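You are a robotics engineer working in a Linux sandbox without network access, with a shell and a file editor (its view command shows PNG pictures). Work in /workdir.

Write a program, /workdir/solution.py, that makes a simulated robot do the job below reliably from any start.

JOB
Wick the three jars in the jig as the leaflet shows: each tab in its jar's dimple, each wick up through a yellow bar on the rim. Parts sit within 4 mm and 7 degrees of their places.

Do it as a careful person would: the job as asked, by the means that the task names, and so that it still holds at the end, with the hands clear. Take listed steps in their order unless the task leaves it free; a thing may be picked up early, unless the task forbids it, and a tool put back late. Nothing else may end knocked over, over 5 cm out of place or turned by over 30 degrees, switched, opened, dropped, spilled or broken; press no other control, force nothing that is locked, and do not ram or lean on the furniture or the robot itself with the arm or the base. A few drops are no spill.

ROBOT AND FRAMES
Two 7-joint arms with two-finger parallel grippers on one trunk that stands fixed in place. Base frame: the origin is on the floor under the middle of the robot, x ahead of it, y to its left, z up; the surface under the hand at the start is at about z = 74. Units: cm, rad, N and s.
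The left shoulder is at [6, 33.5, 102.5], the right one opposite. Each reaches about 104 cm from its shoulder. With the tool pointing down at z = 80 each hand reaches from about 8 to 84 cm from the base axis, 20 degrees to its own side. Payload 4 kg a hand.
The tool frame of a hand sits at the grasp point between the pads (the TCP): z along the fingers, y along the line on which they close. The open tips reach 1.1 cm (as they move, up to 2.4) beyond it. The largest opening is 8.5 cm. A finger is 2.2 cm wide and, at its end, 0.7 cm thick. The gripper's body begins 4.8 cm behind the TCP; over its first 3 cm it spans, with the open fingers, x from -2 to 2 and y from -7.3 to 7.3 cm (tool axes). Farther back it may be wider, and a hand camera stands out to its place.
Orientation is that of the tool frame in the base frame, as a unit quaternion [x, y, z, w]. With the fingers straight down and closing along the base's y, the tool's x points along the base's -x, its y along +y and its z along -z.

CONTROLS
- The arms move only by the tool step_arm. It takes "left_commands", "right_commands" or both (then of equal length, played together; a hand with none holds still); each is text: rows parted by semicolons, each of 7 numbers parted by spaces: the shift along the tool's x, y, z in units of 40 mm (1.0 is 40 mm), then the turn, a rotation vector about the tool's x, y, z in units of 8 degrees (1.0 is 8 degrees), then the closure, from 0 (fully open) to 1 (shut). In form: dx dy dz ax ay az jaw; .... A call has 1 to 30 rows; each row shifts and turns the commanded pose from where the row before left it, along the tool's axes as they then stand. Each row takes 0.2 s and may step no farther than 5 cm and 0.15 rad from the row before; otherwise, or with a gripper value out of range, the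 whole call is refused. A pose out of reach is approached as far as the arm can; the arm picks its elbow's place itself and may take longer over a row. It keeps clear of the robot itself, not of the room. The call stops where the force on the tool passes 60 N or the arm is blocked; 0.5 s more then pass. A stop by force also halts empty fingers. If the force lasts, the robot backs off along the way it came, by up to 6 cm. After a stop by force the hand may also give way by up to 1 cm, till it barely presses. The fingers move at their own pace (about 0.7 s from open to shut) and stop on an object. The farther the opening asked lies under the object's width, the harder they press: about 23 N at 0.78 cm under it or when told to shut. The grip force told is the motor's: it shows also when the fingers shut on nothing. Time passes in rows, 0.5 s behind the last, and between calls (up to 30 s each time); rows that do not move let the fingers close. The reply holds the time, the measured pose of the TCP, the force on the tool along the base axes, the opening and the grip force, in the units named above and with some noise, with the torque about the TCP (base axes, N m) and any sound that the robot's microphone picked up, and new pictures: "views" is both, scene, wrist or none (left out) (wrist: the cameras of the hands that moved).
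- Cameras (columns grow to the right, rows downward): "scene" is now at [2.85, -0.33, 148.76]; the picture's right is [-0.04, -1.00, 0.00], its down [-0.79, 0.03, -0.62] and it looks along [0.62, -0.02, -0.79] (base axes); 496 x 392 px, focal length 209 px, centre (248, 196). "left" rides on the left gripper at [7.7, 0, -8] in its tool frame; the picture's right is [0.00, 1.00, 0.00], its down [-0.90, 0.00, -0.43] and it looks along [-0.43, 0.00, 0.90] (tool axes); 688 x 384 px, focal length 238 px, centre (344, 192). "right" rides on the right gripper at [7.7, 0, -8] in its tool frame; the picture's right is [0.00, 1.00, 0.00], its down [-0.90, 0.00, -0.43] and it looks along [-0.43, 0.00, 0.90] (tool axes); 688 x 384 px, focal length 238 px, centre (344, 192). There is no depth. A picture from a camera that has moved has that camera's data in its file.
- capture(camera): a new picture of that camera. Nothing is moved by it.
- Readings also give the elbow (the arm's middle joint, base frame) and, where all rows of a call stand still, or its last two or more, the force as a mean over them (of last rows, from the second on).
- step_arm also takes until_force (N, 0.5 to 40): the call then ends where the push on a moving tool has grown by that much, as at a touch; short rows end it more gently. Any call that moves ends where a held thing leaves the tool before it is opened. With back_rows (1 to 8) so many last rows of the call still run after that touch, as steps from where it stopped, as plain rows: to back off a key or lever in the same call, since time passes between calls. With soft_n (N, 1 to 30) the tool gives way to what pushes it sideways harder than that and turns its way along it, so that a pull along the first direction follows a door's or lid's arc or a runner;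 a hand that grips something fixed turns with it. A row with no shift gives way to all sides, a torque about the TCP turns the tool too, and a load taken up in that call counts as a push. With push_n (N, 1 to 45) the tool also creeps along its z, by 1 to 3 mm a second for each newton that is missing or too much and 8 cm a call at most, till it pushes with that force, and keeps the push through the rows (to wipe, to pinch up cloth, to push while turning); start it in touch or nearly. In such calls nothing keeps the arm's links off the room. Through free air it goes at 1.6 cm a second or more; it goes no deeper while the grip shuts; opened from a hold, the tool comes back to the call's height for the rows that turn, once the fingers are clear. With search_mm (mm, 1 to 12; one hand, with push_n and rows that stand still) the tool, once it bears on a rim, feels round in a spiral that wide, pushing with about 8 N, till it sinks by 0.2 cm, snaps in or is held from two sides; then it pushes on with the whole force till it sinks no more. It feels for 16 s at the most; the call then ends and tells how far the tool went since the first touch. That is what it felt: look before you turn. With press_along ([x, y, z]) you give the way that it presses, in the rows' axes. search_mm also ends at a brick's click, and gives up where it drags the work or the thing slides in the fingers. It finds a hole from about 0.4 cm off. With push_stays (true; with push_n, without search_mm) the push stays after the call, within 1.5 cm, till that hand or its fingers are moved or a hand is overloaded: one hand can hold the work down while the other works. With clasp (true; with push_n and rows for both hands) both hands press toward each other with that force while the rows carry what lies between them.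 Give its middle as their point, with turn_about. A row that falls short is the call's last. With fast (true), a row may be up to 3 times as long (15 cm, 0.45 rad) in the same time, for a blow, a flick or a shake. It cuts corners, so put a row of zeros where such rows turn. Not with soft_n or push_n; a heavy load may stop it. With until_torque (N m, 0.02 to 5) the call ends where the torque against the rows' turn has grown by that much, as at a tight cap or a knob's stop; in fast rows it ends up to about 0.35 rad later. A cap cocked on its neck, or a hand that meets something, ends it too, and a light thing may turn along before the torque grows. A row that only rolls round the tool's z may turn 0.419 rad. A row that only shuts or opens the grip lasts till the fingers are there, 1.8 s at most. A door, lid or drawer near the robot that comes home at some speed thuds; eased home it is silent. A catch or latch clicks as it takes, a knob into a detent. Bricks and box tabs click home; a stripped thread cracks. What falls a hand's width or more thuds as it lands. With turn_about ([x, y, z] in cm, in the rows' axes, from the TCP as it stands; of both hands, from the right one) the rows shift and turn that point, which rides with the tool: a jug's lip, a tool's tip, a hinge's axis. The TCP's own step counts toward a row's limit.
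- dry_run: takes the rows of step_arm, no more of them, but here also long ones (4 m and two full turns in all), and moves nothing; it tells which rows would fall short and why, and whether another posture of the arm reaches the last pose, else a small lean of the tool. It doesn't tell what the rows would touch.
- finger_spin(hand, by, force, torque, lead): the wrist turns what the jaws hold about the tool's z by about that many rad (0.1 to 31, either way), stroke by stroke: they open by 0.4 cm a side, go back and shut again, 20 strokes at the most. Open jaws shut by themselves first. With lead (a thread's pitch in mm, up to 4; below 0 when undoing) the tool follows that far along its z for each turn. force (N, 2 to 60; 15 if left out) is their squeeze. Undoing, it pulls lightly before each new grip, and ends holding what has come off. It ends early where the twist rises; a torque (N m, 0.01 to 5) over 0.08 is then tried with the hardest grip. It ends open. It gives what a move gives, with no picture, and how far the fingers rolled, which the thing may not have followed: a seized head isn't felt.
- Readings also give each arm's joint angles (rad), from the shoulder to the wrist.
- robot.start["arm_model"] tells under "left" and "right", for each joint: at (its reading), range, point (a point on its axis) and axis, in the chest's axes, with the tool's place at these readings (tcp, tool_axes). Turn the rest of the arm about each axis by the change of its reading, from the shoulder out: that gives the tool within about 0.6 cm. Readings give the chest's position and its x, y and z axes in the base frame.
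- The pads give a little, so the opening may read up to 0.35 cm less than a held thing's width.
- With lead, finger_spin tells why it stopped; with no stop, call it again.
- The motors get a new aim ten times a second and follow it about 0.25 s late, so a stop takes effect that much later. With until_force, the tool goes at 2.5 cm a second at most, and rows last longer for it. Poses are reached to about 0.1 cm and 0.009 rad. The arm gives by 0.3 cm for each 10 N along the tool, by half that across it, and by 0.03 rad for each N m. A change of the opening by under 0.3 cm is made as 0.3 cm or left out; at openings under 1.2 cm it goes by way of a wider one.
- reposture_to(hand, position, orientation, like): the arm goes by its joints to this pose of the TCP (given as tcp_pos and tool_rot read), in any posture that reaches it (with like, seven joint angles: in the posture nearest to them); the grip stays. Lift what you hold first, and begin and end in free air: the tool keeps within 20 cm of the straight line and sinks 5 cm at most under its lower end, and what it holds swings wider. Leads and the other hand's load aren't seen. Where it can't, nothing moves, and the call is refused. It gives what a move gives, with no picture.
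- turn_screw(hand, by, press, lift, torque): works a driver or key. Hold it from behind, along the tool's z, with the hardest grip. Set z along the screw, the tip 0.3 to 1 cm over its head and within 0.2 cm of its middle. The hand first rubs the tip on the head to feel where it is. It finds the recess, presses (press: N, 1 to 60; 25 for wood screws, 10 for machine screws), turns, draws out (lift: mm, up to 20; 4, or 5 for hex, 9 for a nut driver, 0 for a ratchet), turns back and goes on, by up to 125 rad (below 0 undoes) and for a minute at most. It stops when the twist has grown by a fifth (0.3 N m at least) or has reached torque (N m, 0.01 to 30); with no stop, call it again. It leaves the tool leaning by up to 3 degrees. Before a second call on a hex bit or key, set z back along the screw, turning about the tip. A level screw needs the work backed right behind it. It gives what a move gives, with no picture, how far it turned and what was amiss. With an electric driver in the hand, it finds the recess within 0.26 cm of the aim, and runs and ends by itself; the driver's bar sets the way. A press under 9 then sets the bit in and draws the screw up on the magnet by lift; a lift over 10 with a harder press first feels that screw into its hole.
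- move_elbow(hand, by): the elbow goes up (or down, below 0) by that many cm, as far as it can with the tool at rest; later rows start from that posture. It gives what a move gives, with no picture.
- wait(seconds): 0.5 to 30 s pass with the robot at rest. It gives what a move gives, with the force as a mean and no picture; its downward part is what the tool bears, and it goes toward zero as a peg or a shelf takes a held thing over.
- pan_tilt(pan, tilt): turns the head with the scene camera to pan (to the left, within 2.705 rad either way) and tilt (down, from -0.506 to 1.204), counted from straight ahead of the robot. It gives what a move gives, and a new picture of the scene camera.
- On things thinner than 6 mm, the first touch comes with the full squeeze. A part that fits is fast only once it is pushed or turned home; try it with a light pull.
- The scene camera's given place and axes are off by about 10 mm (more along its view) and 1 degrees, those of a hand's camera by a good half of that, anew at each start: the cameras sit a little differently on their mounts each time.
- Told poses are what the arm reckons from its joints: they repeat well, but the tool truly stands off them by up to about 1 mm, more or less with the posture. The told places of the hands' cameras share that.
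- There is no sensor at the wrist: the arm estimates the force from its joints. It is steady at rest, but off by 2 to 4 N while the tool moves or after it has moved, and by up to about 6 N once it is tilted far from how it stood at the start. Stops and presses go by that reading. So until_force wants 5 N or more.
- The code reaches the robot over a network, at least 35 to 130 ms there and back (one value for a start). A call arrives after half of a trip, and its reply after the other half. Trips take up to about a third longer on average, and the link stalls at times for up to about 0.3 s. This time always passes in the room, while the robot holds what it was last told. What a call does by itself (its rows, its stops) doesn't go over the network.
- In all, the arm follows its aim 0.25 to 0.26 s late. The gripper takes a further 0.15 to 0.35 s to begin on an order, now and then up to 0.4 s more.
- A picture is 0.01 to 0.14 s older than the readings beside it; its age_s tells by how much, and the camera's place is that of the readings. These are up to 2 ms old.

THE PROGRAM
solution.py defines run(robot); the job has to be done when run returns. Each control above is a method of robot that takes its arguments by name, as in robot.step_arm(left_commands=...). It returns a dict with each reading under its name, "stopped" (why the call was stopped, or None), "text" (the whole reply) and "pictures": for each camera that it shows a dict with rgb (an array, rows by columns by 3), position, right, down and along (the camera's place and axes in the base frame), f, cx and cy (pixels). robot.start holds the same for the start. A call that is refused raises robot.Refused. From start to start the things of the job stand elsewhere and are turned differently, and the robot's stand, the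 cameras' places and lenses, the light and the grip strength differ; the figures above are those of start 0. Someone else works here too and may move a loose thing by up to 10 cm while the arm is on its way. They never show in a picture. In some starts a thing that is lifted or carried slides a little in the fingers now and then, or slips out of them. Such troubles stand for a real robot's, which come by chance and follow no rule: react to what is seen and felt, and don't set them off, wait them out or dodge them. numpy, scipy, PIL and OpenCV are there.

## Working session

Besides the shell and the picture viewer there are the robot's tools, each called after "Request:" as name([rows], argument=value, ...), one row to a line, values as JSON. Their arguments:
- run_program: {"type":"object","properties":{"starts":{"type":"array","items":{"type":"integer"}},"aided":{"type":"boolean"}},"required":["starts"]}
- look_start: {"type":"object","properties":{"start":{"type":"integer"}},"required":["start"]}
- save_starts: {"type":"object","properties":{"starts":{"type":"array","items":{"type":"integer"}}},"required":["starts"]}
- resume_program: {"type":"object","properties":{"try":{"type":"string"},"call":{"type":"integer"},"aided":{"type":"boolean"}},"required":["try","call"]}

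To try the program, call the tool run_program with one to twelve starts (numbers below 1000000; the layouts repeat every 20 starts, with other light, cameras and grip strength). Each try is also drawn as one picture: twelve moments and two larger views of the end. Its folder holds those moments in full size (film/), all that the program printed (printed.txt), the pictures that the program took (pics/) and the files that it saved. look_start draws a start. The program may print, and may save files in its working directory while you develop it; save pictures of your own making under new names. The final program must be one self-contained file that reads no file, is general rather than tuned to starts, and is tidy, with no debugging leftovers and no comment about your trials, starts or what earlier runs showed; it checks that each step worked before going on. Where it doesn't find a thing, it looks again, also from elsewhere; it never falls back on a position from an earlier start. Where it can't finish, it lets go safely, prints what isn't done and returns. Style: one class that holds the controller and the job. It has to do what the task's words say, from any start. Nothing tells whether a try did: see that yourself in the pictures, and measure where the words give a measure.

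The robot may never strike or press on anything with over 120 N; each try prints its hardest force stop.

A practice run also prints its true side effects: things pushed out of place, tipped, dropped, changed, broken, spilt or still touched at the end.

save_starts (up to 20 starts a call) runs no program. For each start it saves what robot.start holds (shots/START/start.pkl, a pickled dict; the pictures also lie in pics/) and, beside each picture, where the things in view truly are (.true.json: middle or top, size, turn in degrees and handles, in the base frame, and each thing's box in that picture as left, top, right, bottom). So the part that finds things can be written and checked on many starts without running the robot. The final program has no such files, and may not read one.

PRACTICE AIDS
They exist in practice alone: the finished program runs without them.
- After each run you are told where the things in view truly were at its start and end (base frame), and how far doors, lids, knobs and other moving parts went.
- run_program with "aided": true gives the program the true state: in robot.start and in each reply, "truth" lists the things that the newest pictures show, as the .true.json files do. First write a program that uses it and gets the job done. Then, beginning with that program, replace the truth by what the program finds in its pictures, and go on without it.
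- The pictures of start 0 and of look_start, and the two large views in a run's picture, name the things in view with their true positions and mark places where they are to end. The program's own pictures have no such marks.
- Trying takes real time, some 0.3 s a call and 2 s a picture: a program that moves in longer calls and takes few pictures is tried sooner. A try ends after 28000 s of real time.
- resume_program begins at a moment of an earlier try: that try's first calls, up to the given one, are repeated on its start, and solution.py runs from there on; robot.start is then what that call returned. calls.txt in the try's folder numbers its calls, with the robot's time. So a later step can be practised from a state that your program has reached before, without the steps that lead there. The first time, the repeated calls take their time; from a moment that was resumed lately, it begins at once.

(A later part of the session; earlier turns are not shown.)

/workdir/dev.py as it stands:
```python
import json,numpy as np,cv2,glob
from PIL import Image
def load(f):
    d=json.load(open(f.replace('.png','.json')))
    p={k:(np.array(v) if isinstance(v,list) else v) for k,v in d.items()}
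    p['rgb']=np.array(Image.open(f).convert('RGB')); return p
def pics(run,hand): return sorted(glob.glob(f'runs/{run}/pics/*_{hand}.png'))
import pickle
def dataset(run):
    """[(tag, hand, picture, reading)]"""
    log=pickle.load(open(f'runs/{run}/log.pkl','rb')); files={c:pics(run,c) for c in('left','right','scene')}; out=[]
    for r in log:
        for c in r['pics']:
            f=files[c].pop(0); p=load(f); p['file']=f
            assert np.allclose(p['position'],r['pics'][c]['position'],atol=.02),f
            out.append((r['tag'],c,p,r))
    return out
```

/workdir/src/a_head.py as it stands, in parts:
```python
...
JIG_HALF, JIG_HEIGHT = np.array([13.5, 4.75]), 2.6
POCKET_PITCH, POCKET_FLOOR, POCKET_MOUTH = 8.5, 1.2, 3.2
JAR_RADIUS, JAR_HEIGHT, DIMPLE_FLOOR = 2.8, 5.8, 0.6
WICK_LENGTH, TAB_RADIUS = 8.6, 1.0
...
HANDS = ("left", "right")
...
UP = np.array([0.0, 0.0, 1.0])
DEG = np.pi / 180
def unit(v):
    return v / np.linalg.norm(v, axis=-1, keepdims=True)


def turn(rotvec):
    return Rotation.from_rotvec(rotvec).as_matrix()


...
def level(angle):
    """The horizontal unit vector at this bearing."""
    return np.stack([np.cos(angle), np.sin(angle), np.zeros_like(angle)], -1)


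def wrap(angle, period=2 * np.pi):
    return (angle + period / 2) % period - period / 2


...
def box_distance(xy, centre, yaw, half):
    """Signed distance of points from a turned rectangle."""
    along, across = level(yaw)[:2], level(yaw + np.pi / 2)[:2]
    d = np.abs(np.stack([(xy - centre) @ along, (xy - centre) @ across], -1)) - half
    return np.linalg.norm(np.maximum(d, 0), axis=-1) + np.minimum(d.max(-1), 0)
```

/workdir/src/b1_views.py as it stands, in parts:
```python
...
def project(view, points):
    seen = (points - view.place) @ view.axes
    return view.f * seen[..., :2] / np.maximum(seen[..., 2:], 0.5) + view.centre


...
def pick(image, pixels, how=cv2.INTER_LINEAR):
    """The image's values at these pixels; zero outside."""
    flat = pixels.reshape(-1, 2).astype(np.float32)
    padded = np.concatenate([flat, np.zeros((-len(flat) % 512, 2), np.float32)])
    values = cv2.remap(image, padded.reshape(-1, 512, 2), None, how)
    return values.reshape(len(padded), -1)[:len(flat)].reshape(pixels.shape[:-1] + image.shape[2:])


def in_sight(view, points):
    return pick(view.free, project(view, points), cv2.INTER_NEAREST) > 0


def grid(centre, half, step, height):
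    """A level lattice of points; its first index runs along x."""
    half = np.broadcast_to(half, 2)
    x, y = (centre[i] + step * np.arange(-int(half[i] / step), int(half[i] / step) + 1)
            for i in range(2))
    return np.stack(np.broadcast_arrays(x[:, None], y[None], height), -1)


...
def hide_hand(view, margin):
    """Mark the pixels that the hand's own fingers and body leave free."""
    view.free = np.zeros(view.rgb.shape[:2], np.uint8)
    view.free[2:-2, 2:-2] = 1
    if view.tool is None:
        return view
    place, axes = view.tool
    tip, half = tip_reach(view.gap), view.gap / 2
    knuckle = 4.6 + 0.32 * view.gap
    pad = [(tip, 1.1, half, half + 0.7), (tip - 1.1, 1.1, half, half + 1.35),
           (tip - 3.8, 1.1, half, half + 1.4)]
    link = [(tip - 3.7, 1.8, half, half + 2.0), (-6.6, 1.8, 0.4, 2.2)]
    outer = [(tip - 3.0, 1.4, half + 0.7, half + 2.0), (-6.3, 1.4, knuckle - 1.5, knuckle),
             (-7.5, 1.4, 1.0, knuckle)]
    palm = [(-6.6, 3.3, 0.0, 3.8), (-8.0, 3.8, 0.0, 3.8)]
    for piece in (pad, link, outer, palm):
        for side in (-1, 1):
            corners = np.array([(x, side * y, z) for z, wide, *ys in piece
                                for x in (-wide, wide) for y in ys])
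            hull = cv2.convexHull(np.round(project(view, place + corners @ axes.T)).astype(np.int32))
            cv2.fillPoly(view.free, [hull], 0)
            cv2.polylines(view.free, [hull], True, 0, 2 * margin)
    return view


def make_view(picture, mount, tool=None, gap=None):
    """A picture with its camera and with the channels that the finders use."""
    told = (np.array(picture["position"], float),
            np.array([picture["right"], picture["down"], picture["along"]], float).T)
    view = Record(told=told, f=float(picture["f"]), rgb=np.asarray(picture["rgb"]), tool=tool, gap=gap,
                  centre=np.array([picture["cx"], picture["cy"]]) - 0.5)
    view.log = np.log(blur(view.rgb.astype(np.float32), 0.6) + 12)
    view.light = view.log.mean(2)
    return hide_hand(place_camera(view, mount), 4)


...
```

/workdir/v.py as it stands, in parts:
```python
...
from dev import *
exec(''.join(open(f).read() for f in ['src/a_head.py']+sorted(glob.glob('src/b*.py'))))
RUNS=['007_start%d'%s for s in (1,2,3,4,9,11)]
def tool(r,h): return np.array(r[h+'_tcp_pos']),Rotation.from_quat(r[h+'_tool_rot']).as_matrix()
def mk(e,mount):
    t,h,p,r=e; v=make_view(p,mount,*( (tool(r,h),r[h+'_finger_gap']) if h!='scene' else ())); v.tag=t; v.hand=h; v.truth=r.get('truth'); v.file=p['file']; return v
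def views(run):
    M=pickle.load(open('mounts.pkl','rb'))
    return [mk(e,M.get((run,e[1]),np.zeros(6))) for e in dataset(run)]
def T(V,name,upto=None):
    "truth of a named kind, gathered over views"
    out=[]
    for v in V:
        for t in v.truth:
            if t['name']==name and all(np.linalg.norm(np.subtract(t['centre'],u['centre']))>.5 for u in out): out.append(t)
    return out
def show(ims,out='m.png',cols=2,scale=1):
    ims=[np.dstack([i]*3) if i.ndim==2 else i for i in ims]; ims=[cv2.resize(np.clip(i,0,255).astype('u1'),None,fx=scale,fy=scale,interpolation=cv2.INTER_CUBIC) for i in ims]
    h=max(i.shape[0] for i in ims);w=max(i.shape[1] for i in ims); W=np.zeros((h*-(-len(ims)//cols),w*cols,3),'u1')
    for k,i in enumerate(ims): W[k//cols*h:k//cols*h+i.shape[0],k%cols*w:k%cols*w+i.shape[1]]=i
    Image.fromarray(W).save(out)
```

View /workdir/m.png

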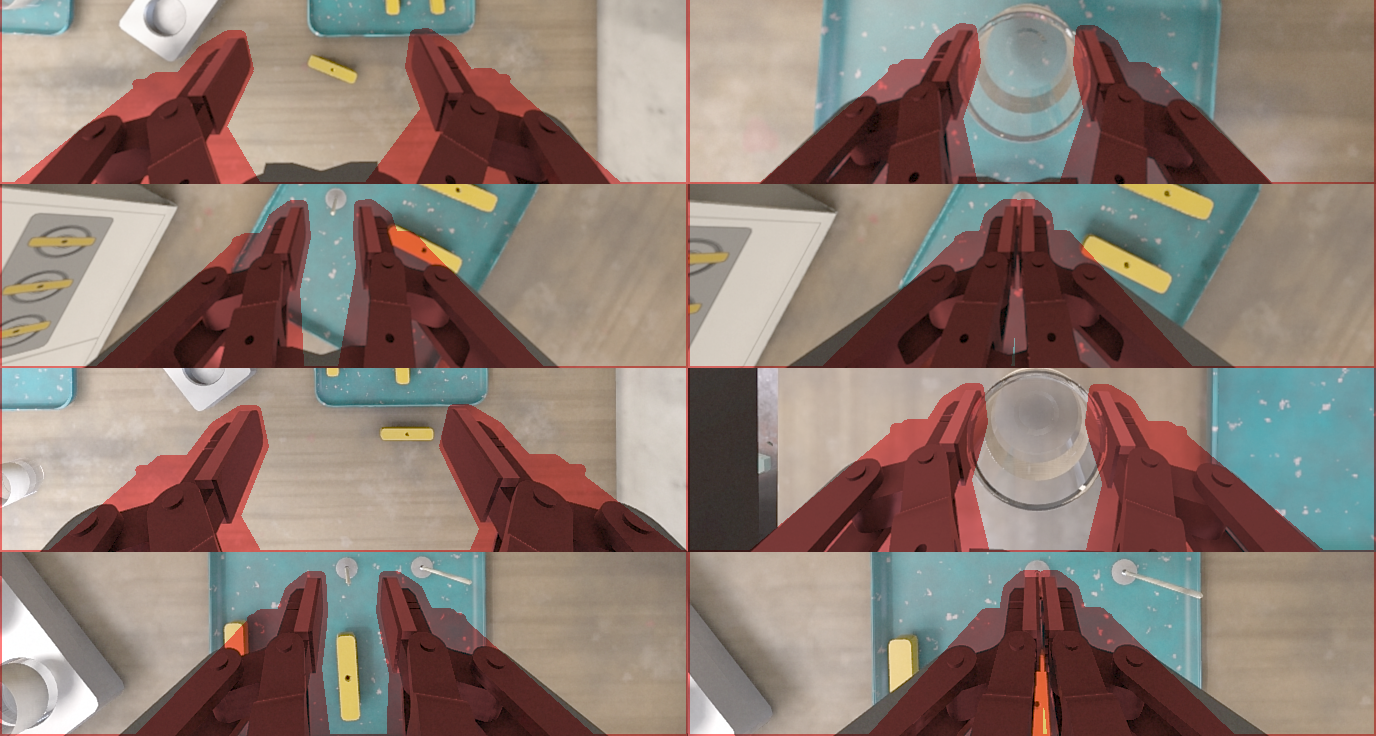

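```bash
cd /workdir && python - <<'EOF'
s=open('src/b1_views.py').read()
s=s.replace("""    link = [(tip - 3.7, 1.8, half, half + 2.0), (-6.6, 1.8, 0.4, 2.2)]
    outer = [(tip - 3.0, 1.4, half + 0.7, half + 2.0), (-6.3, 1.4, knuckle - 1.5, knuckle),
             (-7.5, 1.4, 1.0, knuckle)]
    palm = [(-6.6, 3.3, 0.0, 3.8), (-8.0, 3.8, 0.0, 3.8)]""","""    link = [(tip - 3.7, 1.9, half, half + 1.2), (-6.6, 1.9, 0.8, 2.2)]
    outer = [(tip - 3.5, 1.4, half + 0.7, half + 2.0), (-6.3, 1.4, 2.0, knuckle + 0.5),
             (-7.5, 1.4, 1.0, knuckle + 0.5)]
    palm = [(-6.2, 3.6, 0.0, 1.2), (-8.0, 3.8, 0.0, 3.8)]""")
open('src/b1_views.py','w').write(s)
EOF
cat > t3.py <<'EOF'
from v import *
ims=[]
def ch(v,P):
    ok=in_sight(v,P)
    if ok.sum()<3: return None
    L=pick(v.log,project(v,P))[ok]; return np.median(np.c_[L[:,0]-L[:,1],L[:,2]-L[:,1],L[:,1]],0)
for run in RUNS:
    V=views(run)
    if run in RUNS[1:3]:
        for i in (3,49): v=V[i]; im=v.rgb.astype('f4')**.5*16; im[v.free==0]*=[1,.5,.5]; ims.append(im[200:])
    for h in HANDS:
        S={}
        for v in V:
            if v.hand!=h or v.tag.split()[0] not in('survey','hover','near'): continue
            w=ch(v,grid((52,0),(24,45),1.,74.).reshape(-1,3)[::1]); 
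            P=grid((52,0),(24,45),1.,74.).reshape(-1,3); L=pick(v.log,project(v,P))[in_sight(v,P)]; C=np.c_[L[:,0]-L[:,1],L[:,2]-L[:,1],L[:,1]]
            w=np.median(C[C[:,0]>-.1],0); S.setdefault('wood',[]).append(w)
            for t in v.truth:
                c=np.array(t['centre']); top=t['foot_top_z'][1]
                P={'wick tray':lambda:grid(c,9,.5,74.4),'jar tray':lambda:grid(c,9,.5,74.4),'centring bar':lambda:np.r_[c[:2],top]+np.linspace(-3,3,13)[:,None]*level(t['yaw']*DEG),
                   'jar jig':lambda:np.r_[c[:2],top]+np.linspace(-12,12,13)[:,None]*level(t['yaw']*DEG)+4*level(t['yaw']*DEG+np.pi/2),'tabbed wick':lambda:np.r_[c[:2],t['foot_top_z'][0]+.1]+.65*level(np.arange(12.)*30*DEG)}.get(t['name'])
                if P and not(t['name']=='tabbed wick' and top>84):
                    x=ch(v,P().reshape(-1,3))
                    if x is not None: S.setdefault(t['name'][-4:],[]).append(x-w)
        print(run[9:],h[0],' '.join(f"{k}:"+','.join(f'{a:.2f}/{b:.2f}' for a,b in zip(*np.percentile(x,[8,92],axis=0))) for k,x in sorted(S.items())))
show(ims)
EOF
python t3.py
```

```text
1 l  bar:0.08/0.08,-1.18/-1.18,0.30/0.30  jig:-0.12/-0.07,0.09/0.18,-0.33/0.01 tray:-0.81/-0.46,0.17/0.25,-0.21/0.25 wick:-0.12/-0.10,0.12/0.12,-0.11/-0.10 wood:0.16/0.19,-0.22/-0.16,4.47/4.84
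1 r  bar:0.05/0.09,-1.24/-0.80,0.24/0.49  jig:-0.12/-0.10,0.15/0.18,0.12/0.45 tray:-0.82/-0.60,0.20/0.24,-0.09/0.19 wick:-0.14/-0.08,0.12/0.19,-0.11/0.25 wood:0.17/0.20,-0.24/-0.20,4.58/4.80
2 l  bar:0.13/0.13,-0.83/-0.83,0.05/0.05  jig:-0.14/-0.11,0.14/0.18,-0.13/0.22 tray:-0.92/-0.58,0.11/0.27,-0.25/0.06 wick:-0.09/-0.09,0.09/0.09,-0.19/-0.19 wood:0.15/0.17,-0.17/-0.11,4.61/4.85
2 r  bar:0.05/0.09,-1.02/-0.61,0.26/0.47  jig:-0.14/-0.10,0.13/0.16,0.07/0.68 tray:-0.84/-0.61,0.17/0.23,-0.16/0.16 wick:-0.12/-0.08,0.10/0.16,-0.14/0.15 wood:0.13/0.17,-0.18/-0.13,4.63/4.80
3 l  bar:0.11/0.12,-1.06/-0.92,-0.09/-0.09  jig:-0.08/-0.06,0.07/0.12,-0.48/-0.09 tray:-0.83/-0.67,0.15/0.25,-0.52/-0.04 wick:-0.18/-0.18,0.08/0.08,-0.44/-0.44 wood:0.09/0.13,-0.10/-0.02,4.70/4.88
3 r  bar:0.05/0.11,-1.05/-0.49,0.08/0.47  jig:-0.12/-0.10,0.14/0.20,-0.03/0.60 tray:-0.77/-0.57,0.22/0.24,-0.36/0.13 wick:-0.11/-0.06,0.10/0.19,-0.40/0.07 wood:0.13/0.14,-0.12/-0.09,4.38/4.72
4 l  bar:0.09/0.09,-0.92/-0.86,0.20/0.32  jig:-0.16/-0.10,0.17/0.24,-0.02/0.21 tray:-0.88/-0.55,0.20/0.30,-0.11/0.29 wick:-0.24/-0.14,0.17/0.19,-0.04/0.13 wood:0.13/0.18,-0.23/-0.15,4.44/4.71
4 r  bar:0.06/0.08,-1.01/-0.72,0.26/0.41  jig:-0.15/-0.13,0.18/0.21,0.42/0.68 tray:-0.81/-0.53,0.23/0.25,-0.07/0.41 wick:-0.13/-0.10,0.14/0.20,0.03/0.29 wood:0.17/0.18,-0.22/-0.21,4.37/4.50
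9 l  bar:0.06/0.09,-0.79/-0.58,0.13/0.34  jig:-0.14/-0.10,0.12/0.20,-0.14/0.20 tray:-0.82/-0.61,0.15/0.25,-0.29/0.09 wick:-0.09/-0.09,0.06/0.07,-0.13/-0.10 wood:0.06/0.09,-0.10/-0.05,4.63/4.94
9 r  bar:0.02/0.09,-0.86/-0.45,0.32/0.63  jig:-0.11/-0.06,0.08/0.16,0.04/0.36 tray:-0.82/-0.60,0.20/0.27,-0.10/0.25 wick:-0.16/-0.09,0.12/0.21,-0.14/0.40 wood:-0.03/0.03,-0.04/0.04,4.64/4.91
11 l  bar:0.06/0.12,-1.09/-0.65,0.12/0.33  jig:-0.11/-0.02,0.04/0.15,-0.13/-0.03 tray:-0.90/-0.55,0.13/0.24,-0.27/0.22 wick:-0.10/-0.08,0.04/0.06,-0.23/-0.13 wood:0.11/0.15,-0.13/-0.06,4.63/4.91
11 r  bar:0.01/0.09,-0.89/-0.47,0.26/0.66  jig:-0.14/-0.10,0.14/0.16,0.23/0.66 tray:-0.82/-0.64,0.18/0.24,-0.17/0.24 wick:-0.18/-0.09,0.11/0.23,-0.19/0.37 wood:0.13/0.17,-0.17/-0.11,4.47/4.78
```

View /workdir/m.png

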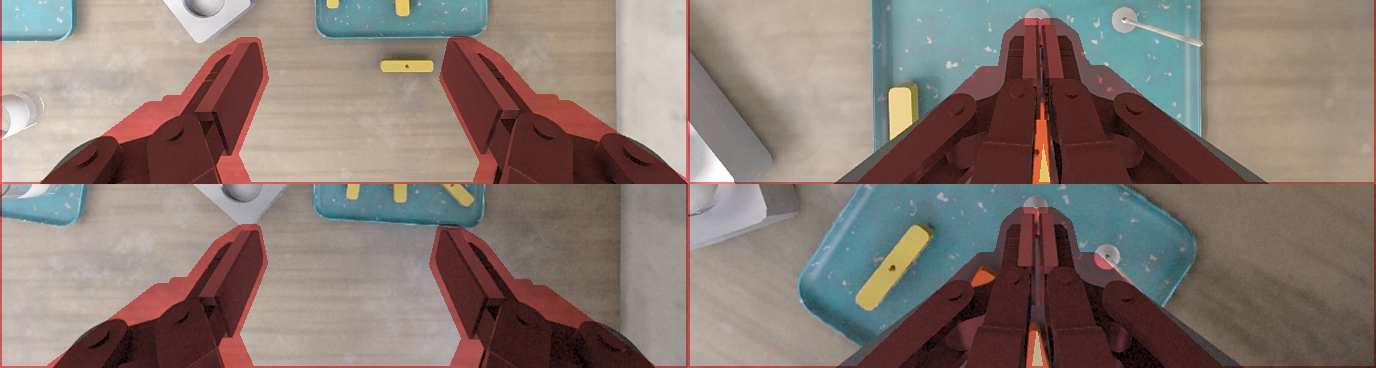

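```bash
cd /workdir && sed -i 's/outer = \[(tip - 3.5, 1.4, half + 0.7, half + 2.0), (-6.3, 1.4, 2.0, knuckle + 0.5),/outer = [(tip - 3.5, 1.4, half + 0.7, half + 2.0), (-6.0, 1.7, 2.0, knuckle + 0.7),/; s/(-7.5, 1.4, 1.0, knuckle + 0.5)\]/(-7.5, 1.7, 1.0, knuckle + 0.7)]/' src/b1_views.py && cat > t4.py <<'EOF'
from v import *
ims=[]
for run in RUNS:
    V=views(run)
    tags=[v.tag for v in V]
    idx=[8,9]+[i for i,t in enumerate(tags) if t=='hover jar'][1:2]+[i for i,t in enumerate(tags) if t=='near jar'][1:2]+[i for i,t in enumerate(tags) if t=='over jar'][1:2]+[i for i,t in enumerate(tags) if t=='after jar'][1:2]+[i for i,t in enumerate(tags) if t=='back wick'][1:2]
    for i in idx:
        v=V[i]; ts=[t for t in v.truth if t['name']=='candle jar']
        t=min(ts,key=lambda t:np.linalg.norm(t['centre'][:2]-v.tool[0][:2]) if i>10 else t['foot_top_z'][0]+t['centre'][0]*.001)
        P=grid(t['centre'],4,.04,t['foot_top_z'][1]); ims.append(pick(v.rgb,project(v,P),cv2.INTER_CUBIC)[::-1,::-1]*1.3)
show(ims,cols=7)
EOF
python t4.py
```

```text
(no output)
```

View /workdir/m.png

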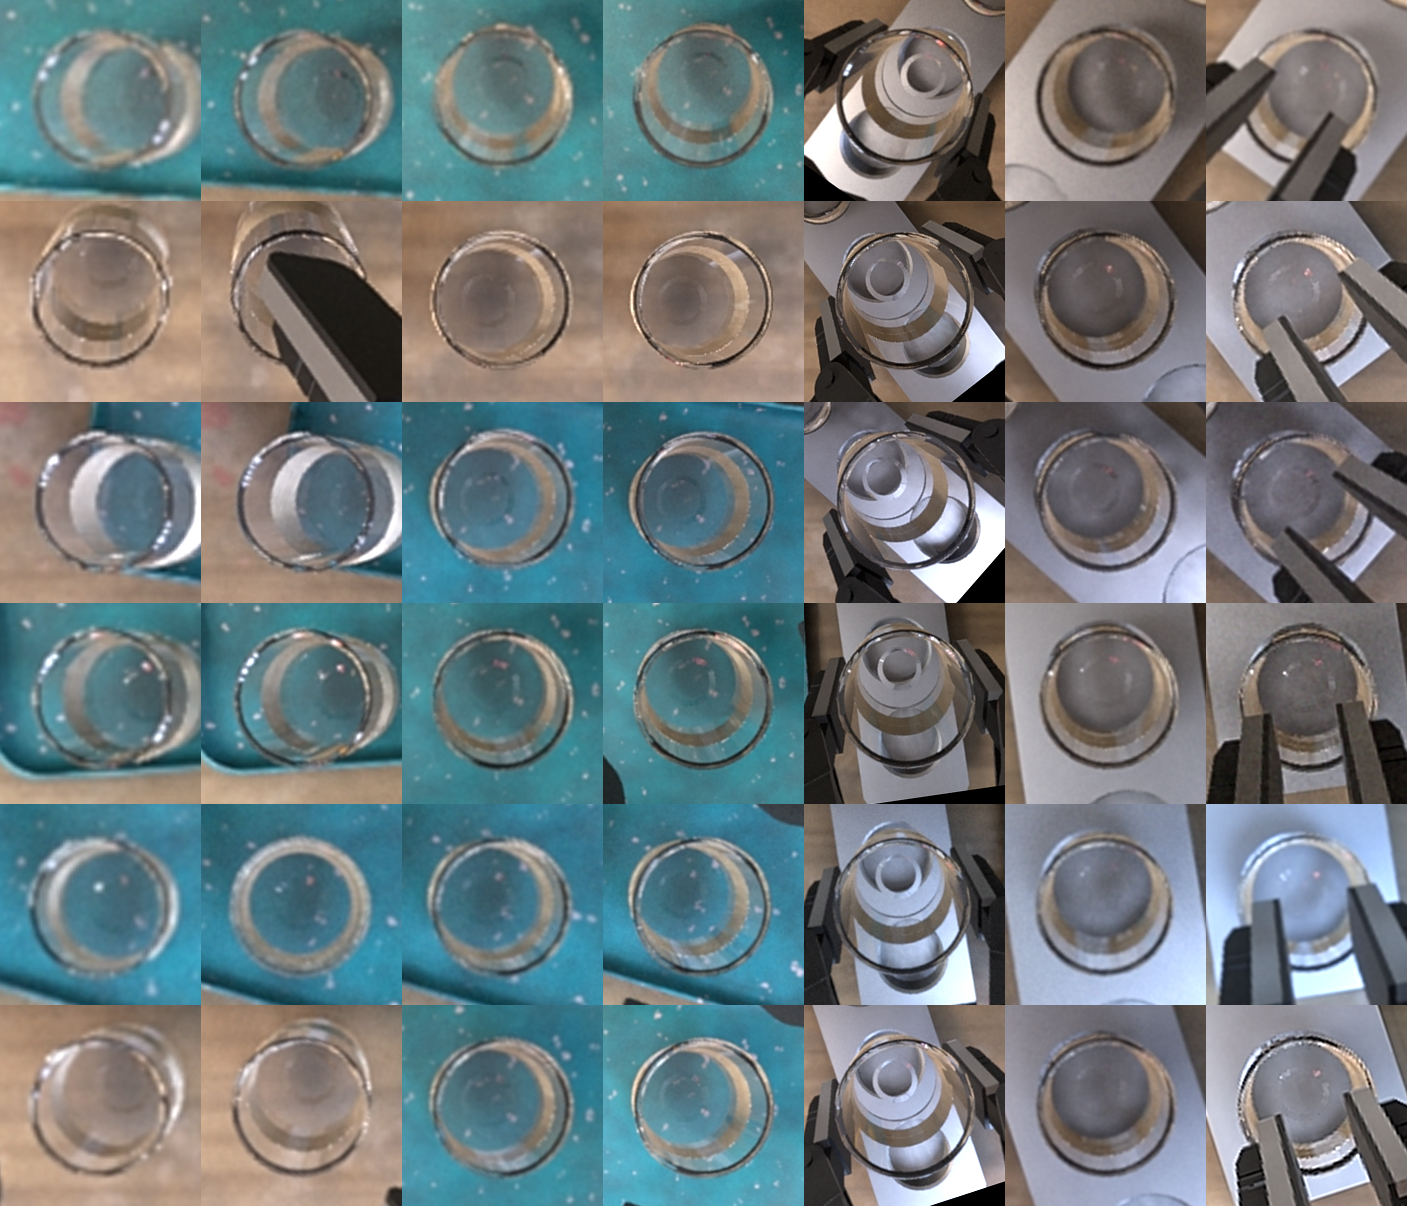

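```bash
cd /workdir && cat > t4.py <<'EOF'
from v import *
ims=[];ims2=[]
for run in RUNS:
    V=views(run)
    tags=[v.tag for v in V]
    t=T(V,'jar jig')[0]; a=t['yaw']*DEG
    for i in (3,8,11):
        v=V[i]; P=grid((0,0),(6,15),.07,0.); P=np.r_[t['centre'][:2],76.6]+P[...,:1]*level(a+np.pi/2)+P[...,1:2]*level(a)
        ims.append(pick(v.rgb,project(v,P),cv2.INTER_CUBIC)*1.2)
    for tag in('hover wick','around wick','lifted wick','over wick','close wick','after wick','back wick'):
        v=V[[i for i,t in enumerate(tags) if t==tag][-2]]
        t=min([t for t in v.truth if t['name']=='tabbed wick'],key=lambda t:np.linalg.norm(t['centre'][:2]-v.tool[0][:2])+(0 if tag!='back wick' else -0))
        u=project(v,np.r_[t['centre'][:2],t['foot_top_z'][0]]); ims2.append(cv2.resize(cv2.getRectSubPix(v.rgb,(50,50),tuple(map(float,u))),None,fx=4,fy=4,interpolation=cv2.INTER_CUBIC)*1.3)
show(ims,cols=3); show(ims2,'m2.png',cols=7)
EOF
python t4.py
```

```text
(no output)
```

View /workdir/m.png

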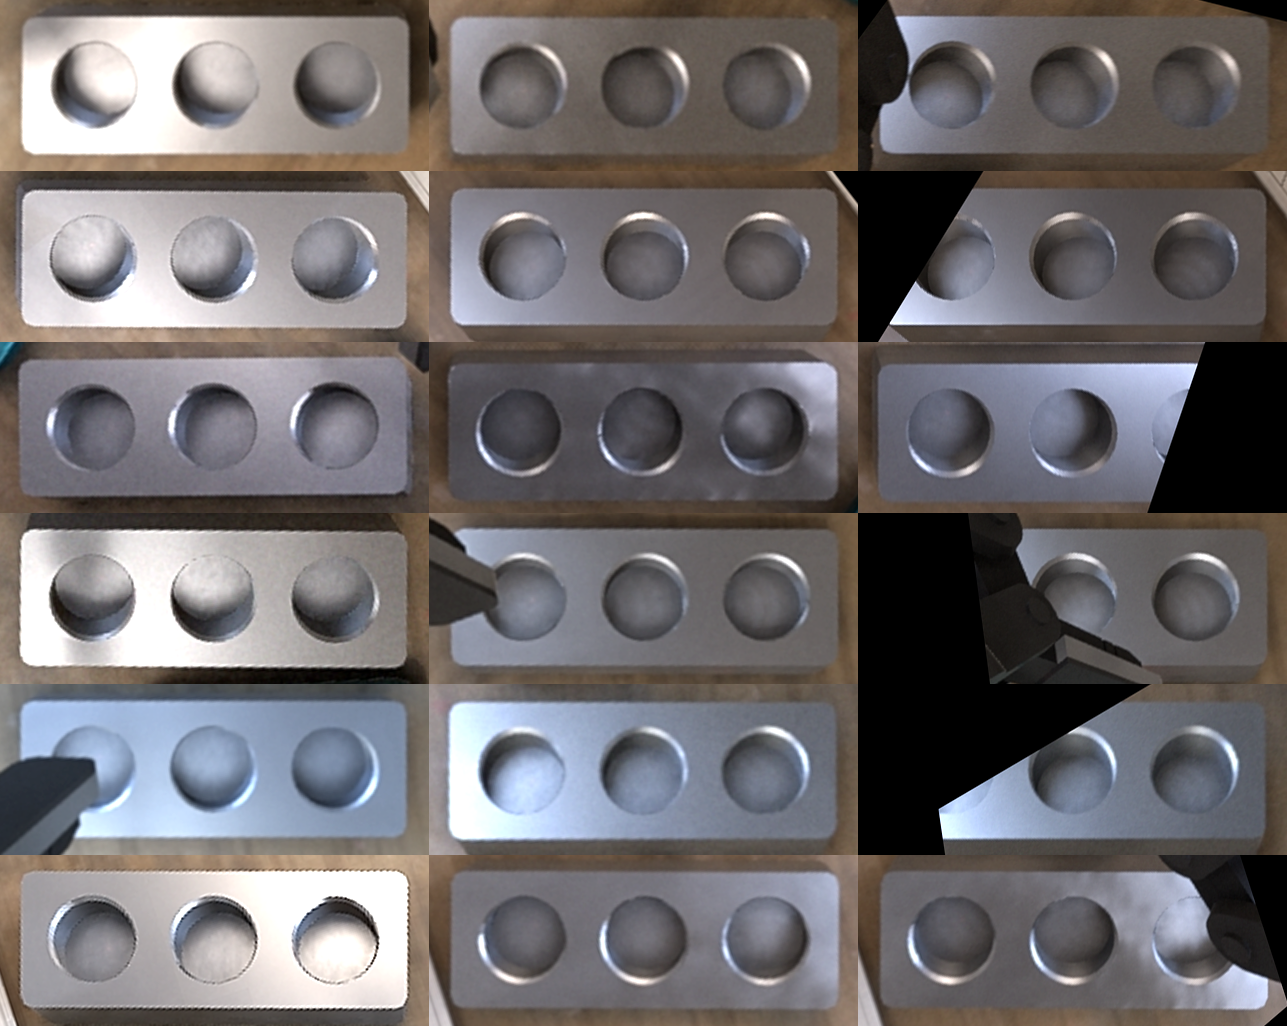

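View /workdir/m2.png

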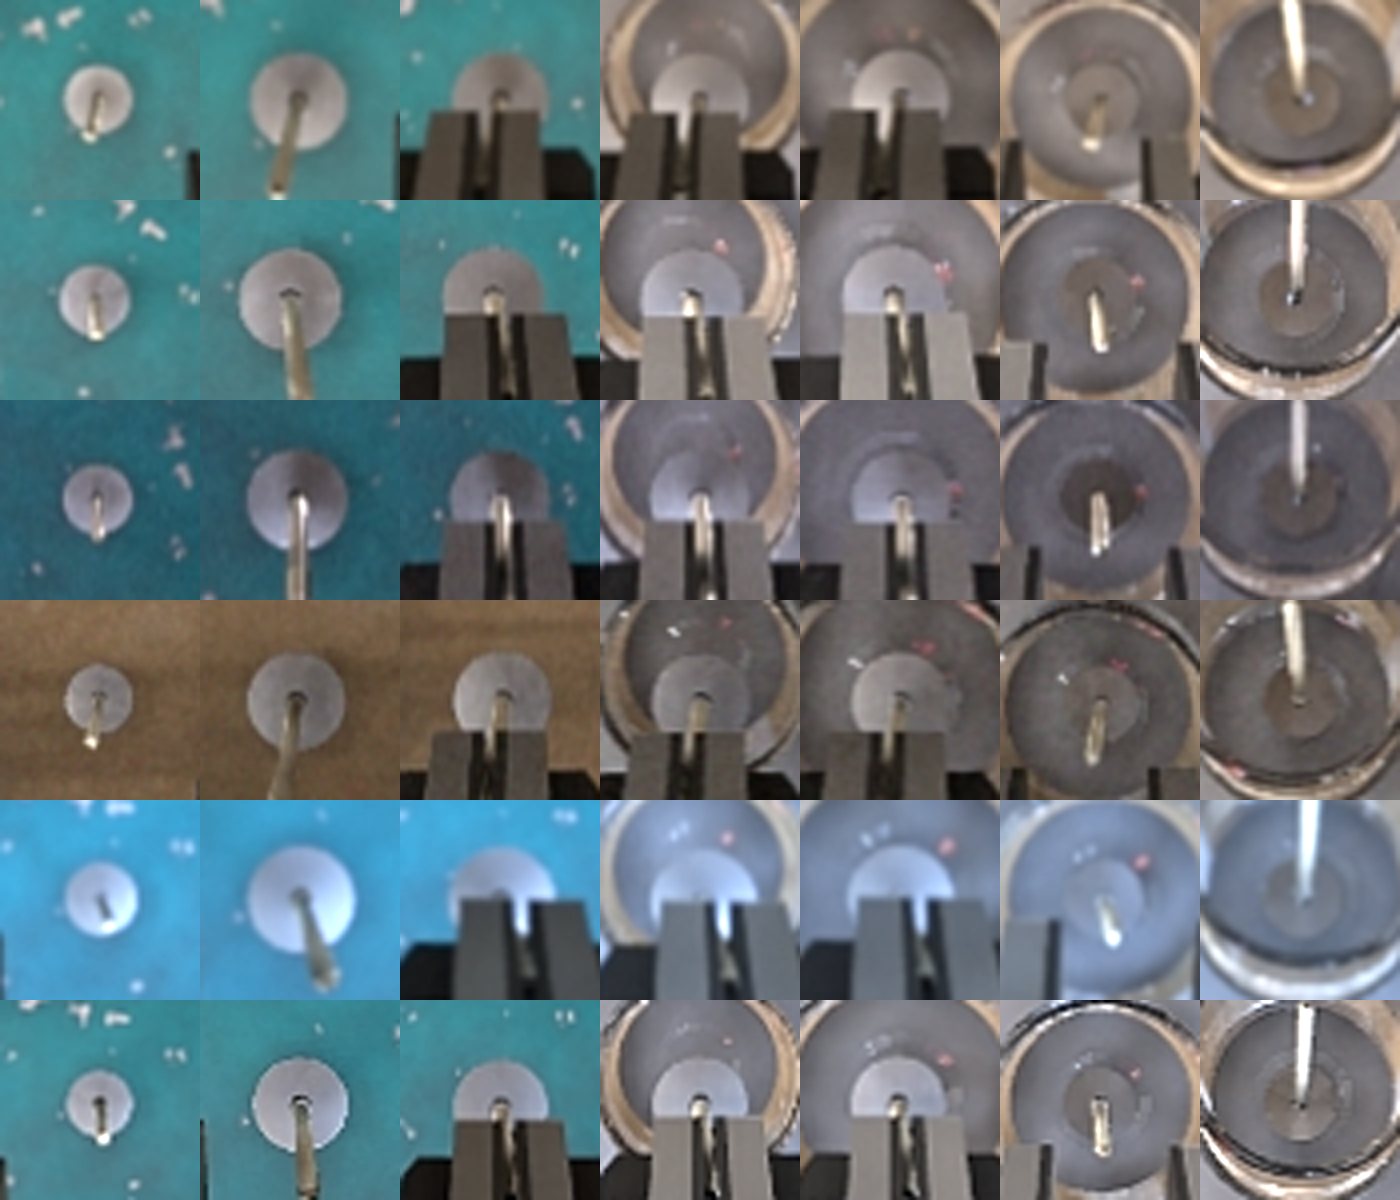

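```bash
cd /workdir && python - <<'EOF'
s=open('src/b1_views.py').read()
s=s.replace('''def make_view(picture, mount, tool=None, gap=None):
    """A picture with its camera and with the channels that the finders use."""''','''def tint(view, wood):
    """Colour channels in which the table's wood reads zero."""
    red, green, blue = np.moveaxis(view.log - wood.astype(np.float32), 2, 0)
    view.teal, view.yellow = green - red, (red + green) / 2 - blue
    view.colour = np.dstack([view.light, 1.5 * view.teal, 1.5 * view.yellow])
    view.outline = None
    return view


def wood_colour(views, table):
    """The table's colour in these views, apart from its brightness."""
    points = grid((55.0, 0.0), (22.0, 45.0), 1.0, table)
    colours = np.concatenate([pick(view.log, project(view, points))[in_sight(view, points)]
                              for view in views])
    colours -= colours.mean(1, keepdims=True)
    return np.median(colours[colours[:, 0] - colours[:, 1] > -0.15], 0)


def make_view(picture, mount, tool=None, gap=None):
    """A picture with its camera and, for a hand's camera, that hand's pose and opening."""''')
open('src/b1_views.py','w').write(s)
s=open('src/a_head.py').read()
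s=s.replace("8.5, 1.2, 3.2","8.5, 1.2, 3.0")
open('src/a_head.py','w').write(s)
s=open('v.py').read()
s=s.replace("    return [mk(e,M.get((run,e[1]),np.zeros(6))) for e in dataset(run)]","""    V=[mk(e,M.get((run,e[1]),np.zeros(6))) for e in dataset(run)]
    W={h:wood_colour([v for v in V if v.hand==h and v.tag==('start' if h=='scene' else 'survey')],74.) for h in (*HANDS,'scene')}
    return [tint(v,W[v.hand]) for v in V]""")
open('v.py','w').write(s)
EOF
cat > src/b2_find.py <<'EOF'


# ---------------------------------------------------------------------- shapes in pictures


def circle(radius, height, count, centre=0.0):
    """Points and tangents of a level circle in a part's own frame."""
    angles = (np.arange(count) + 0.5) * 2 * np.pi / count
    return np.stack([radius * level(angles) + [centre, 0.0, height], level(angles + np.pi / 2)])


def line(start, end, count):
    points = np.linspace(start, end, count)
    return np.stack([points, np.broadcast_to(unit(points[-1] - points[0]), points.shape)])


def spin(yaw):
    return turn(np.multiply.outer(yaw, UP))


def edge(view, before, at, after):
    step = np.linalg.norm(pick(view.colour, before) - pick(view.colour, after), axis=-1)
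    return step / (step + 0.2)


def ridge(view, before, at, after, sign=1):
    before, at, after = (sign * pick(view.light, pixels) for pixels in (before, at, after))
    rise = at - (before + after) / 2 - 0.3 * np.abs(before - after)
    return rise / (np.abs(rise) + 0.12)


def groove(view, before, at, after):
    return ridge(view, before, at, after, -1)


def trace(views, curve, measure, width, at, axes):
    """How well a curve of a part shows, for a batch of the part's poses; unseen counts as nil."""
    points, tangents = curve[:, None] @ np.swapaxes(axes, -1, -2)
    points = (points + at[:, None]).astype(np.float32)
    total, count = 0.0, 0.0
    for view in views:
        pixels = project(view, points)
        way = project(view, points + 0.2 * tangents) - pixels
        scale = view.f / np.maximum((points - view.place) @ view.axes[:, 2], 1.0)
        length = np.linalg.norm(way, axis=-1) + 1e-6
        side = way[..., ::-1] * [1, -1] * (np.hypot(width * scale, 1.3) / length)[..., None]
        weight = pick(view.free, pixels, cv2.INTER_NEAREST) * np.minimum(length / (0.06 * scale), 1)
        total = total + (weight * measure(view, pixels - side, pixels, pixels + side)).sum(1)
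        count = count + weight.sum(1)
    return total / np.maximum(count, 0.35 * curve.shape[1] * len(views))


def jar_score(views, at, axes=np.eye(3), count=64):
    return trace(views, circle(JAR_RADIUS - 0.12, JAR_HEIGHT - 0.05, count), groove, 0.2, at, axes)


def tab_score(views, at, axes=np.eye(3), count=32):
    return trace(views, circle(TAB_RADIUS, 0.1, count), edge, 0.0, at, axes)


def stick_score(views, at, axes=np.eye(3), count=24, low=1.0):
    return trace(views, line(low * UP, (WICK_LENGTH - 0.3) * UP, count), ridge, 0.25, at, axes)


def wick_score(views, at, axes=np.eye(3), count=32):
    return (tab_score(views, at, axes, count) + stick_score(views, at, axes, count * 3 // 4)) / 2


def pocket_score(views, at, axes=np.eye(3), count=40, centre=0.0):
    return trace(views, circle(POCKET_MOUTH, JIG_HEIGHT, count, centre), edge, 0.0, at, axes)


def jig_score(views, at, axes, empty=(-1, 0, 1)):
    """The jig's upper outline and the mouths of its empty pockets."""
    (long, wide), top = JIG_HALF, JIG_HEIGHT
    curves = [line((1 - long, side * wide, top), (long - 1, side * wide, top), 36) for side in (-1, 1)]
    curves += [line((side * long, 1 - wide, top), (side * long, wide - 1, top), 24) for side in (-1, 1)]
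    curves += [circle(POCKET_MOUTH, top, 40, k * POCKET_PITCH) for k in empty]
    return trace(views, np.concatenate(curves, 1), edge, 0.0, at, axes)


def climb(score, start, step, halvings=5):
    """The nearest summit of a score that takes batches of parameters, and its height."""
    best, step = np.array(start, float), np.array(step, float)
    moves = np.stack(np.meshgrid(*[[0, -1, 1]] * len(best), indexing="ij"), -1).reshape(-1, len(best))
    for _ in range(halvings + 1):
        for _ in range(4):
            values = score(best + moves * step)
            best = best + moves[values.argmax()] * step
            if values.argmax() == 0:
                break
        step = step / 2
    return best, values.max()


def sweep(score, points):
    """A score over a lattice of places, worked out piece by piece."""
    flat = points.reshape(-1, 3)
    return np.concatenate([score(flat[i:i + 2000])
                           for i in range(0, len(flat), 2000)]).reshape(points.shape[:-1])


def summits(values, apart, count):
    """Indices of the highest local maxima of a map, the best first."""
    found = np.argwhere(values == ndimage.maximum_filter(values, 2 * apart + 1))
    return [tuple(i) for i in found[np.argsort(-values[tuple(found.T)])][:count]]
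EOF
cat > t5.py <<'EOF'
from v import *
def floor_of(V):
    trays=T(V,'jar tray')+T(V,'wick tray')
    def f(xy): return 74+.4*np.any([box_distance(xy,np.array(t['centre'][:2]),t['yaw']*DEG,np.array(t['size'][:2])/2)<0 for t in trays],0)
    return f
for run in RUNS:
    V=views(run); fl=floor_of(V[:13])
    for h,name,sc,n in(('left','candle jar',jar_score,20),('right','tabbed wick',wick_score,12)):
        S=[v for v in V if v.tag=='survey' and v.hand==h]; tr=np.array([t['centre'][:2] for t in T(S,name)])
        t0=time.time(); P=grid((57,28 if h=='left' else -22),(22,26),.2,0.); P[...,2]=fl(P[...,:2])
        M=sweep(lambda a:sc(S,a,count=n),P); out=[]
        for i in summits(M,8,8):
            p,s=climb(lambda x:sc(S,np.c_[x,np.full(len(x),P[i][2])]),P[i][:2],[.1,.1],3); e=tr-p; e=e[np.linalg.norm(e,axis=1).argmin()]
            out.append((s,M[i],e))
        out.sort(key=lambda o:-o[0])
        print(run[9:],h,round(time.time()-t0,1),' '.join(f'{s:.2f}({m:.2f})'+(f'[{e[0]:.2f},{e[1]:.2f}]' if np.linalg.norm(e)<1 else 'x') for s,m,e in out[:5]))
        jt=T(S,'jar jig')[0]; t0=time.time()
        P=grid((60,2),(20,24),.25,74.); M=sweep(lambda a:pocket_score(S,a,count=16),P); best=[]
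        for a in np.arange(90)*2*DEG:
            d=8.5/.25*level(a)[:2]; Q=M+ndimage.shift(M,d,order=1)+ndimage.shift(M,-d,order=1); i=np.unravel_index(Q.argmax(),Q.shape); best.append((Q[i]/3,*P[i][:2],a))
        best.sort(reverse=True); b=best[0]; second=[x[0] for x in best if abs(wrap(x[3]-b[3],np.pi))>10*DEG][0]
        p,s=climb(lambda x:jig_score(S,np.c_[x[:,:2],np.full(len(x),74.)],spin(x[:,2])),b[1:],[.15,.15,DEG],4)
        print('     jig',round(time.time()-t0,1),round(b[0],2),round(second,2),round(s,2),(jt['centre'][:2]-p[:2]).round(2),round(wrap(jt['yaw']*DEG-p[2],np.pi)/DEG,2))
EOF
python t5.py
```

```text
1 left 0.7 0.02(0.02)x 0.01(0.02)x 0.01(0.01)x 0.01(0.01)x 0.01(0.01)x
     jig 0.5 0.49 0.48 0.39 [  2.71 -26.5 ] 43.19
1 right 0.9 0.80(0.79)[-0.03,-0.04] 0.79(0.77)[-0.04,-0.02] 0.76(0.73)[-0.01,-0.02] 0.36(0.34)x 0.34(0.32)x
     jig 0.5 0.5 0.39 0.63 [-0.07  0.12] -0.13
2 left 0.7 0.53(0.40)[-0.16,-0.04] 0.22(0.11)[0.02,0.05] 0.03(0.02)x 0.01(0.04)x 0.01(0.02)x
     jig 0.5 0.51 0.41 0.62 [-0.08 -0.06] -0.06
2 right 0.9 0.83(0.82)[-0.04,-0.24] 0.82(0.80)[-0.03,-0.24] 0.80(0.79)[0.02,-0.26] 0.35(0.34)x 0.31(0.33)x
     jig 0.4 0.5 0.44 0.62 [ 0.15 -0.12] -0.31
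3 left 0.7 0.17(0.15)[0.00,0.15] 0.08(0.03)[-0.16,-0.30] 0.02(0.02)x -0.00(0.01)x -0.00(0.01)x
     jig 0.4 0.53 0.45 0.58 [-0.36  0.16] 0.13
3 right 0.8 0.82(0.82)[-0.05,0.10] 0.81(0.78)[-0.01,-0.02] 0.80(0.78)[-0.02,-0.05] 0.35(0.35)x 0.34(0.34)x
     jig 0.4 0.49 0.42 0.6 [ 0.06 -0.01] 0.0
4 left 0.7 0.13(0.09)[-0.05,0.11] 0.09(0.14)[-0.24,0.10] -0.01(0.03)x -0.01(0.04)x -0.02(0.02)x
     jig 0.4 0.5 0.44 0.6 [-0.12  0.05] 0.06
4 right 0.8 0.83(0.82)[-0.06,0.00] 0.82(0.81)[-0.05,-0.04] 0.79(0.73)[0.01,-0.09] 0.38(0.36)x 0.36(0.35)x
     jig 0.4 0.47 0.46 0.37 [ 0.09 -0.11] -66.37
9 left 0.7 0.02(0.02)x 0.02(0.01)x 0.00(0.01)x -0.00(0.01)x -0.01(0.00)x
     jig 0.4 0.48 0.43 0.59 [-0.06 -0.09] 0.06
9 right 0.9 0.81(0.79)[-0.04,-0.01] 0.80(0.78)[-0.00,-0.01] 0.79(0.77)[0.00,-0.03] 0.38(0.37)x 0.35(0.34)x
     jig 0.5 0.46 0.43 0.58 [0.05 0.09] -0.25
11 left 0.7 0.37(0.19)[-0.01,-0.02] 0.14(0.07)[0.09,0.02] 0.02(0.04)x 0.01(0.02)x 0.01(0.01)x
     jig 0.5 0.52 0.44 0.61 [ 0.   -0.02] -0.25
11 right 0.8 0.84(0.83)[0.11,0.00] 0.83(0.82)[0.09,-0.01] 0.83(0.83)[0.07,-0.03] 0.35(0.35)x 0.35(0.35)x
     jig 0.5 0.52 0.41 0.64 [ 0.06 -0.12] -0.06
```

```bash
cd /workdir && cat > t6.py <<'EOF'
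from v import *
np.set_printoptions(linewidth=200,precision=2,suppress=True)
A={r:views(r) for r in RUNS}
def absr(view,b,a,c):
    return np.abs(ridge(view,b,a,c))
def absr2(view,b,a,c):
    b,a,c=(pick(view.colour,p) for p in (b,a,c)); d=np.linalg.norm(a-(b+c)/2,axis=-1); return d/(d+.12)
for tag in('survey','near jar'):
    L=[(v,np.array([[*t['centre'][:2],t['foot_top_z'][0]]])) for V in A.values() for v in V if v.tag==tag and v.hand=='left' for t in v.truth if t['name']=='candle jar' and t['foot_top_z'][0]<75 and (tag=='survey' or np.linalg.norm(t['centre'][:2]-v.tool[0][:2])<3)]
    print(tag,len(L))
    zs=np.arange(0,6.1,.2)
    print('z   ',zs)
    for r in(2.55,2.8): print(r,np.array([np.mean([trace([v],circle(r,z,32),edge,0,a,np.eye(3))[0] for v,a in L]) for z in zs])*100//1)
    rs=np.arange(2.3,3.11,.08); print('r   ',rs)
    for nm,m,w in(('groove',groove,.2),('groove.1',groove,.1),('abs2',absr2,.2),('edge',edge,0)): print(nm,np.array([np.mean([trace([v],circle(r,5.75,32),m,w,a,np.eye(3))[0] for v,a in L]) for r in rs]))
EOF
python t6.py
```

```text
bash:  2405 Killed                     python t6.py
```

```bash
cd /workdir && python - <<'EOF'
s=open('v.py').read()
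s=s.replace("def views(run):","def views(run,*tags):").replace("for e in dataset(run)]","for e in dataset(run) if not tags or e[0] in ('start','survey') or any(t in e[0] for t in tags)]")
open('v.py','w').write(s)
EOF
sed -i "s/views(r) for/views(r,'near jar') for/" t6.py; free -g | head -2; python t6.py
```

```text
               total        used        free      shared  buff/cache   available
Mem:               3           0           3           0           0           3
survey 90
z    [0.  0.2 0.4 0.6 0.8 1.  1.2 1.4 1.6 1.8 2.  2.2 2.4 2.6 2.8 3.  3.2 3.4 3.6 3.8 4.  4.2 4.4 4.6 4.8 5.  5.2 5.4 5.6 5.8 6. ]
2.55 [52. 52. 53. 54. 54. 54. 54. 53. 54. 53. 50. 47. 43. 41. 40. 42. 45. 47. 50. 50. 48. 45. 42. 41. 42. 45. 48. 52. 54. 54. 55.]
2.8 [57. 58. 58. 58. 57. 57. 59. 59. 57. 53. 49. 46. 44. 45. 46. 48. 51. 55. 57. 56. 53. 51. 50. 50. 52. 54. 56. 58. 61. 64. 62.]
r    [2.3  2.38 2.46 2.54 2.62 2.7  2.78 2.86 2.94 3.02 3.1 ]
groove [-0.22 -0.21 -0.17 -0.09 -0.05 -0.08 -0.19 -0.26 -0.23 -0.14 -0.08]
groove.1 [-0.18 -0.21 -0.21 -0.15 -0.1  -0.13 -0.24 -0.29 -0.23 -0.13 -0.08]
abs2 [0.5  0.51 0.53 0.58 0.64 0.65 0.6  0.56 0.56 0.57 0.54]
edge [0.44 0.5  0.54 0.55 0.55 0.58 0.63 0.65 0.62 0.55 0.47]
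near jar 18
z    [0.  0.2 0.4 0.6 0.8 1.  1.2 1.4 1.6 1.8 2.  2.2 2.4 2.6 2.8 3.  3.2 3.4 3.6 3.8 4.  4.2 4.4 4.6 4.8 5.  5.2 5.4 5.6 5.8 6. ]
2.55 [52. 55. 58. 59. 59. 59. 58. 58. 58. 58. 56. 52. 47. 42. 40. 41. 43. 48. 52. 54. 53. 49. 44. 39. 38. 40. 45. 52. 58. 58. 59.]
2.8 [59. 58. 57. 57. 57. 57. 55. 53. 49. 46. 45. 45. 48. 51. 55. 57. 57. 54. 49. 46. 44. 45. 49. 54. 60. 63. 64. 66. 67. 68. 64.]
r    [2.3  2.38 2.46 2.54 2.62 2.7  2.78 2.86 2.94 3.02 3.1 ]
groove [-0.3  -0.38 -0.25  0.02  0.16  0.01 -0.3  -0.38 -0.24 -0.06 -0.01]
groove.1 [-0.16 -0.29 -0.33 -0.14  0.01 -0.11 -0.31 -0.3  -0.15 -0.06 -0.04]
abs2 [0.56 0.6  0.62 0.66 0.71 0.73 0.7  0.69 0.69 0.63 0.51]
edge [0.35 0.44 0.54 0.59 0.62 0.64 0.68 0.66 0.56 0.42 0.31]
```

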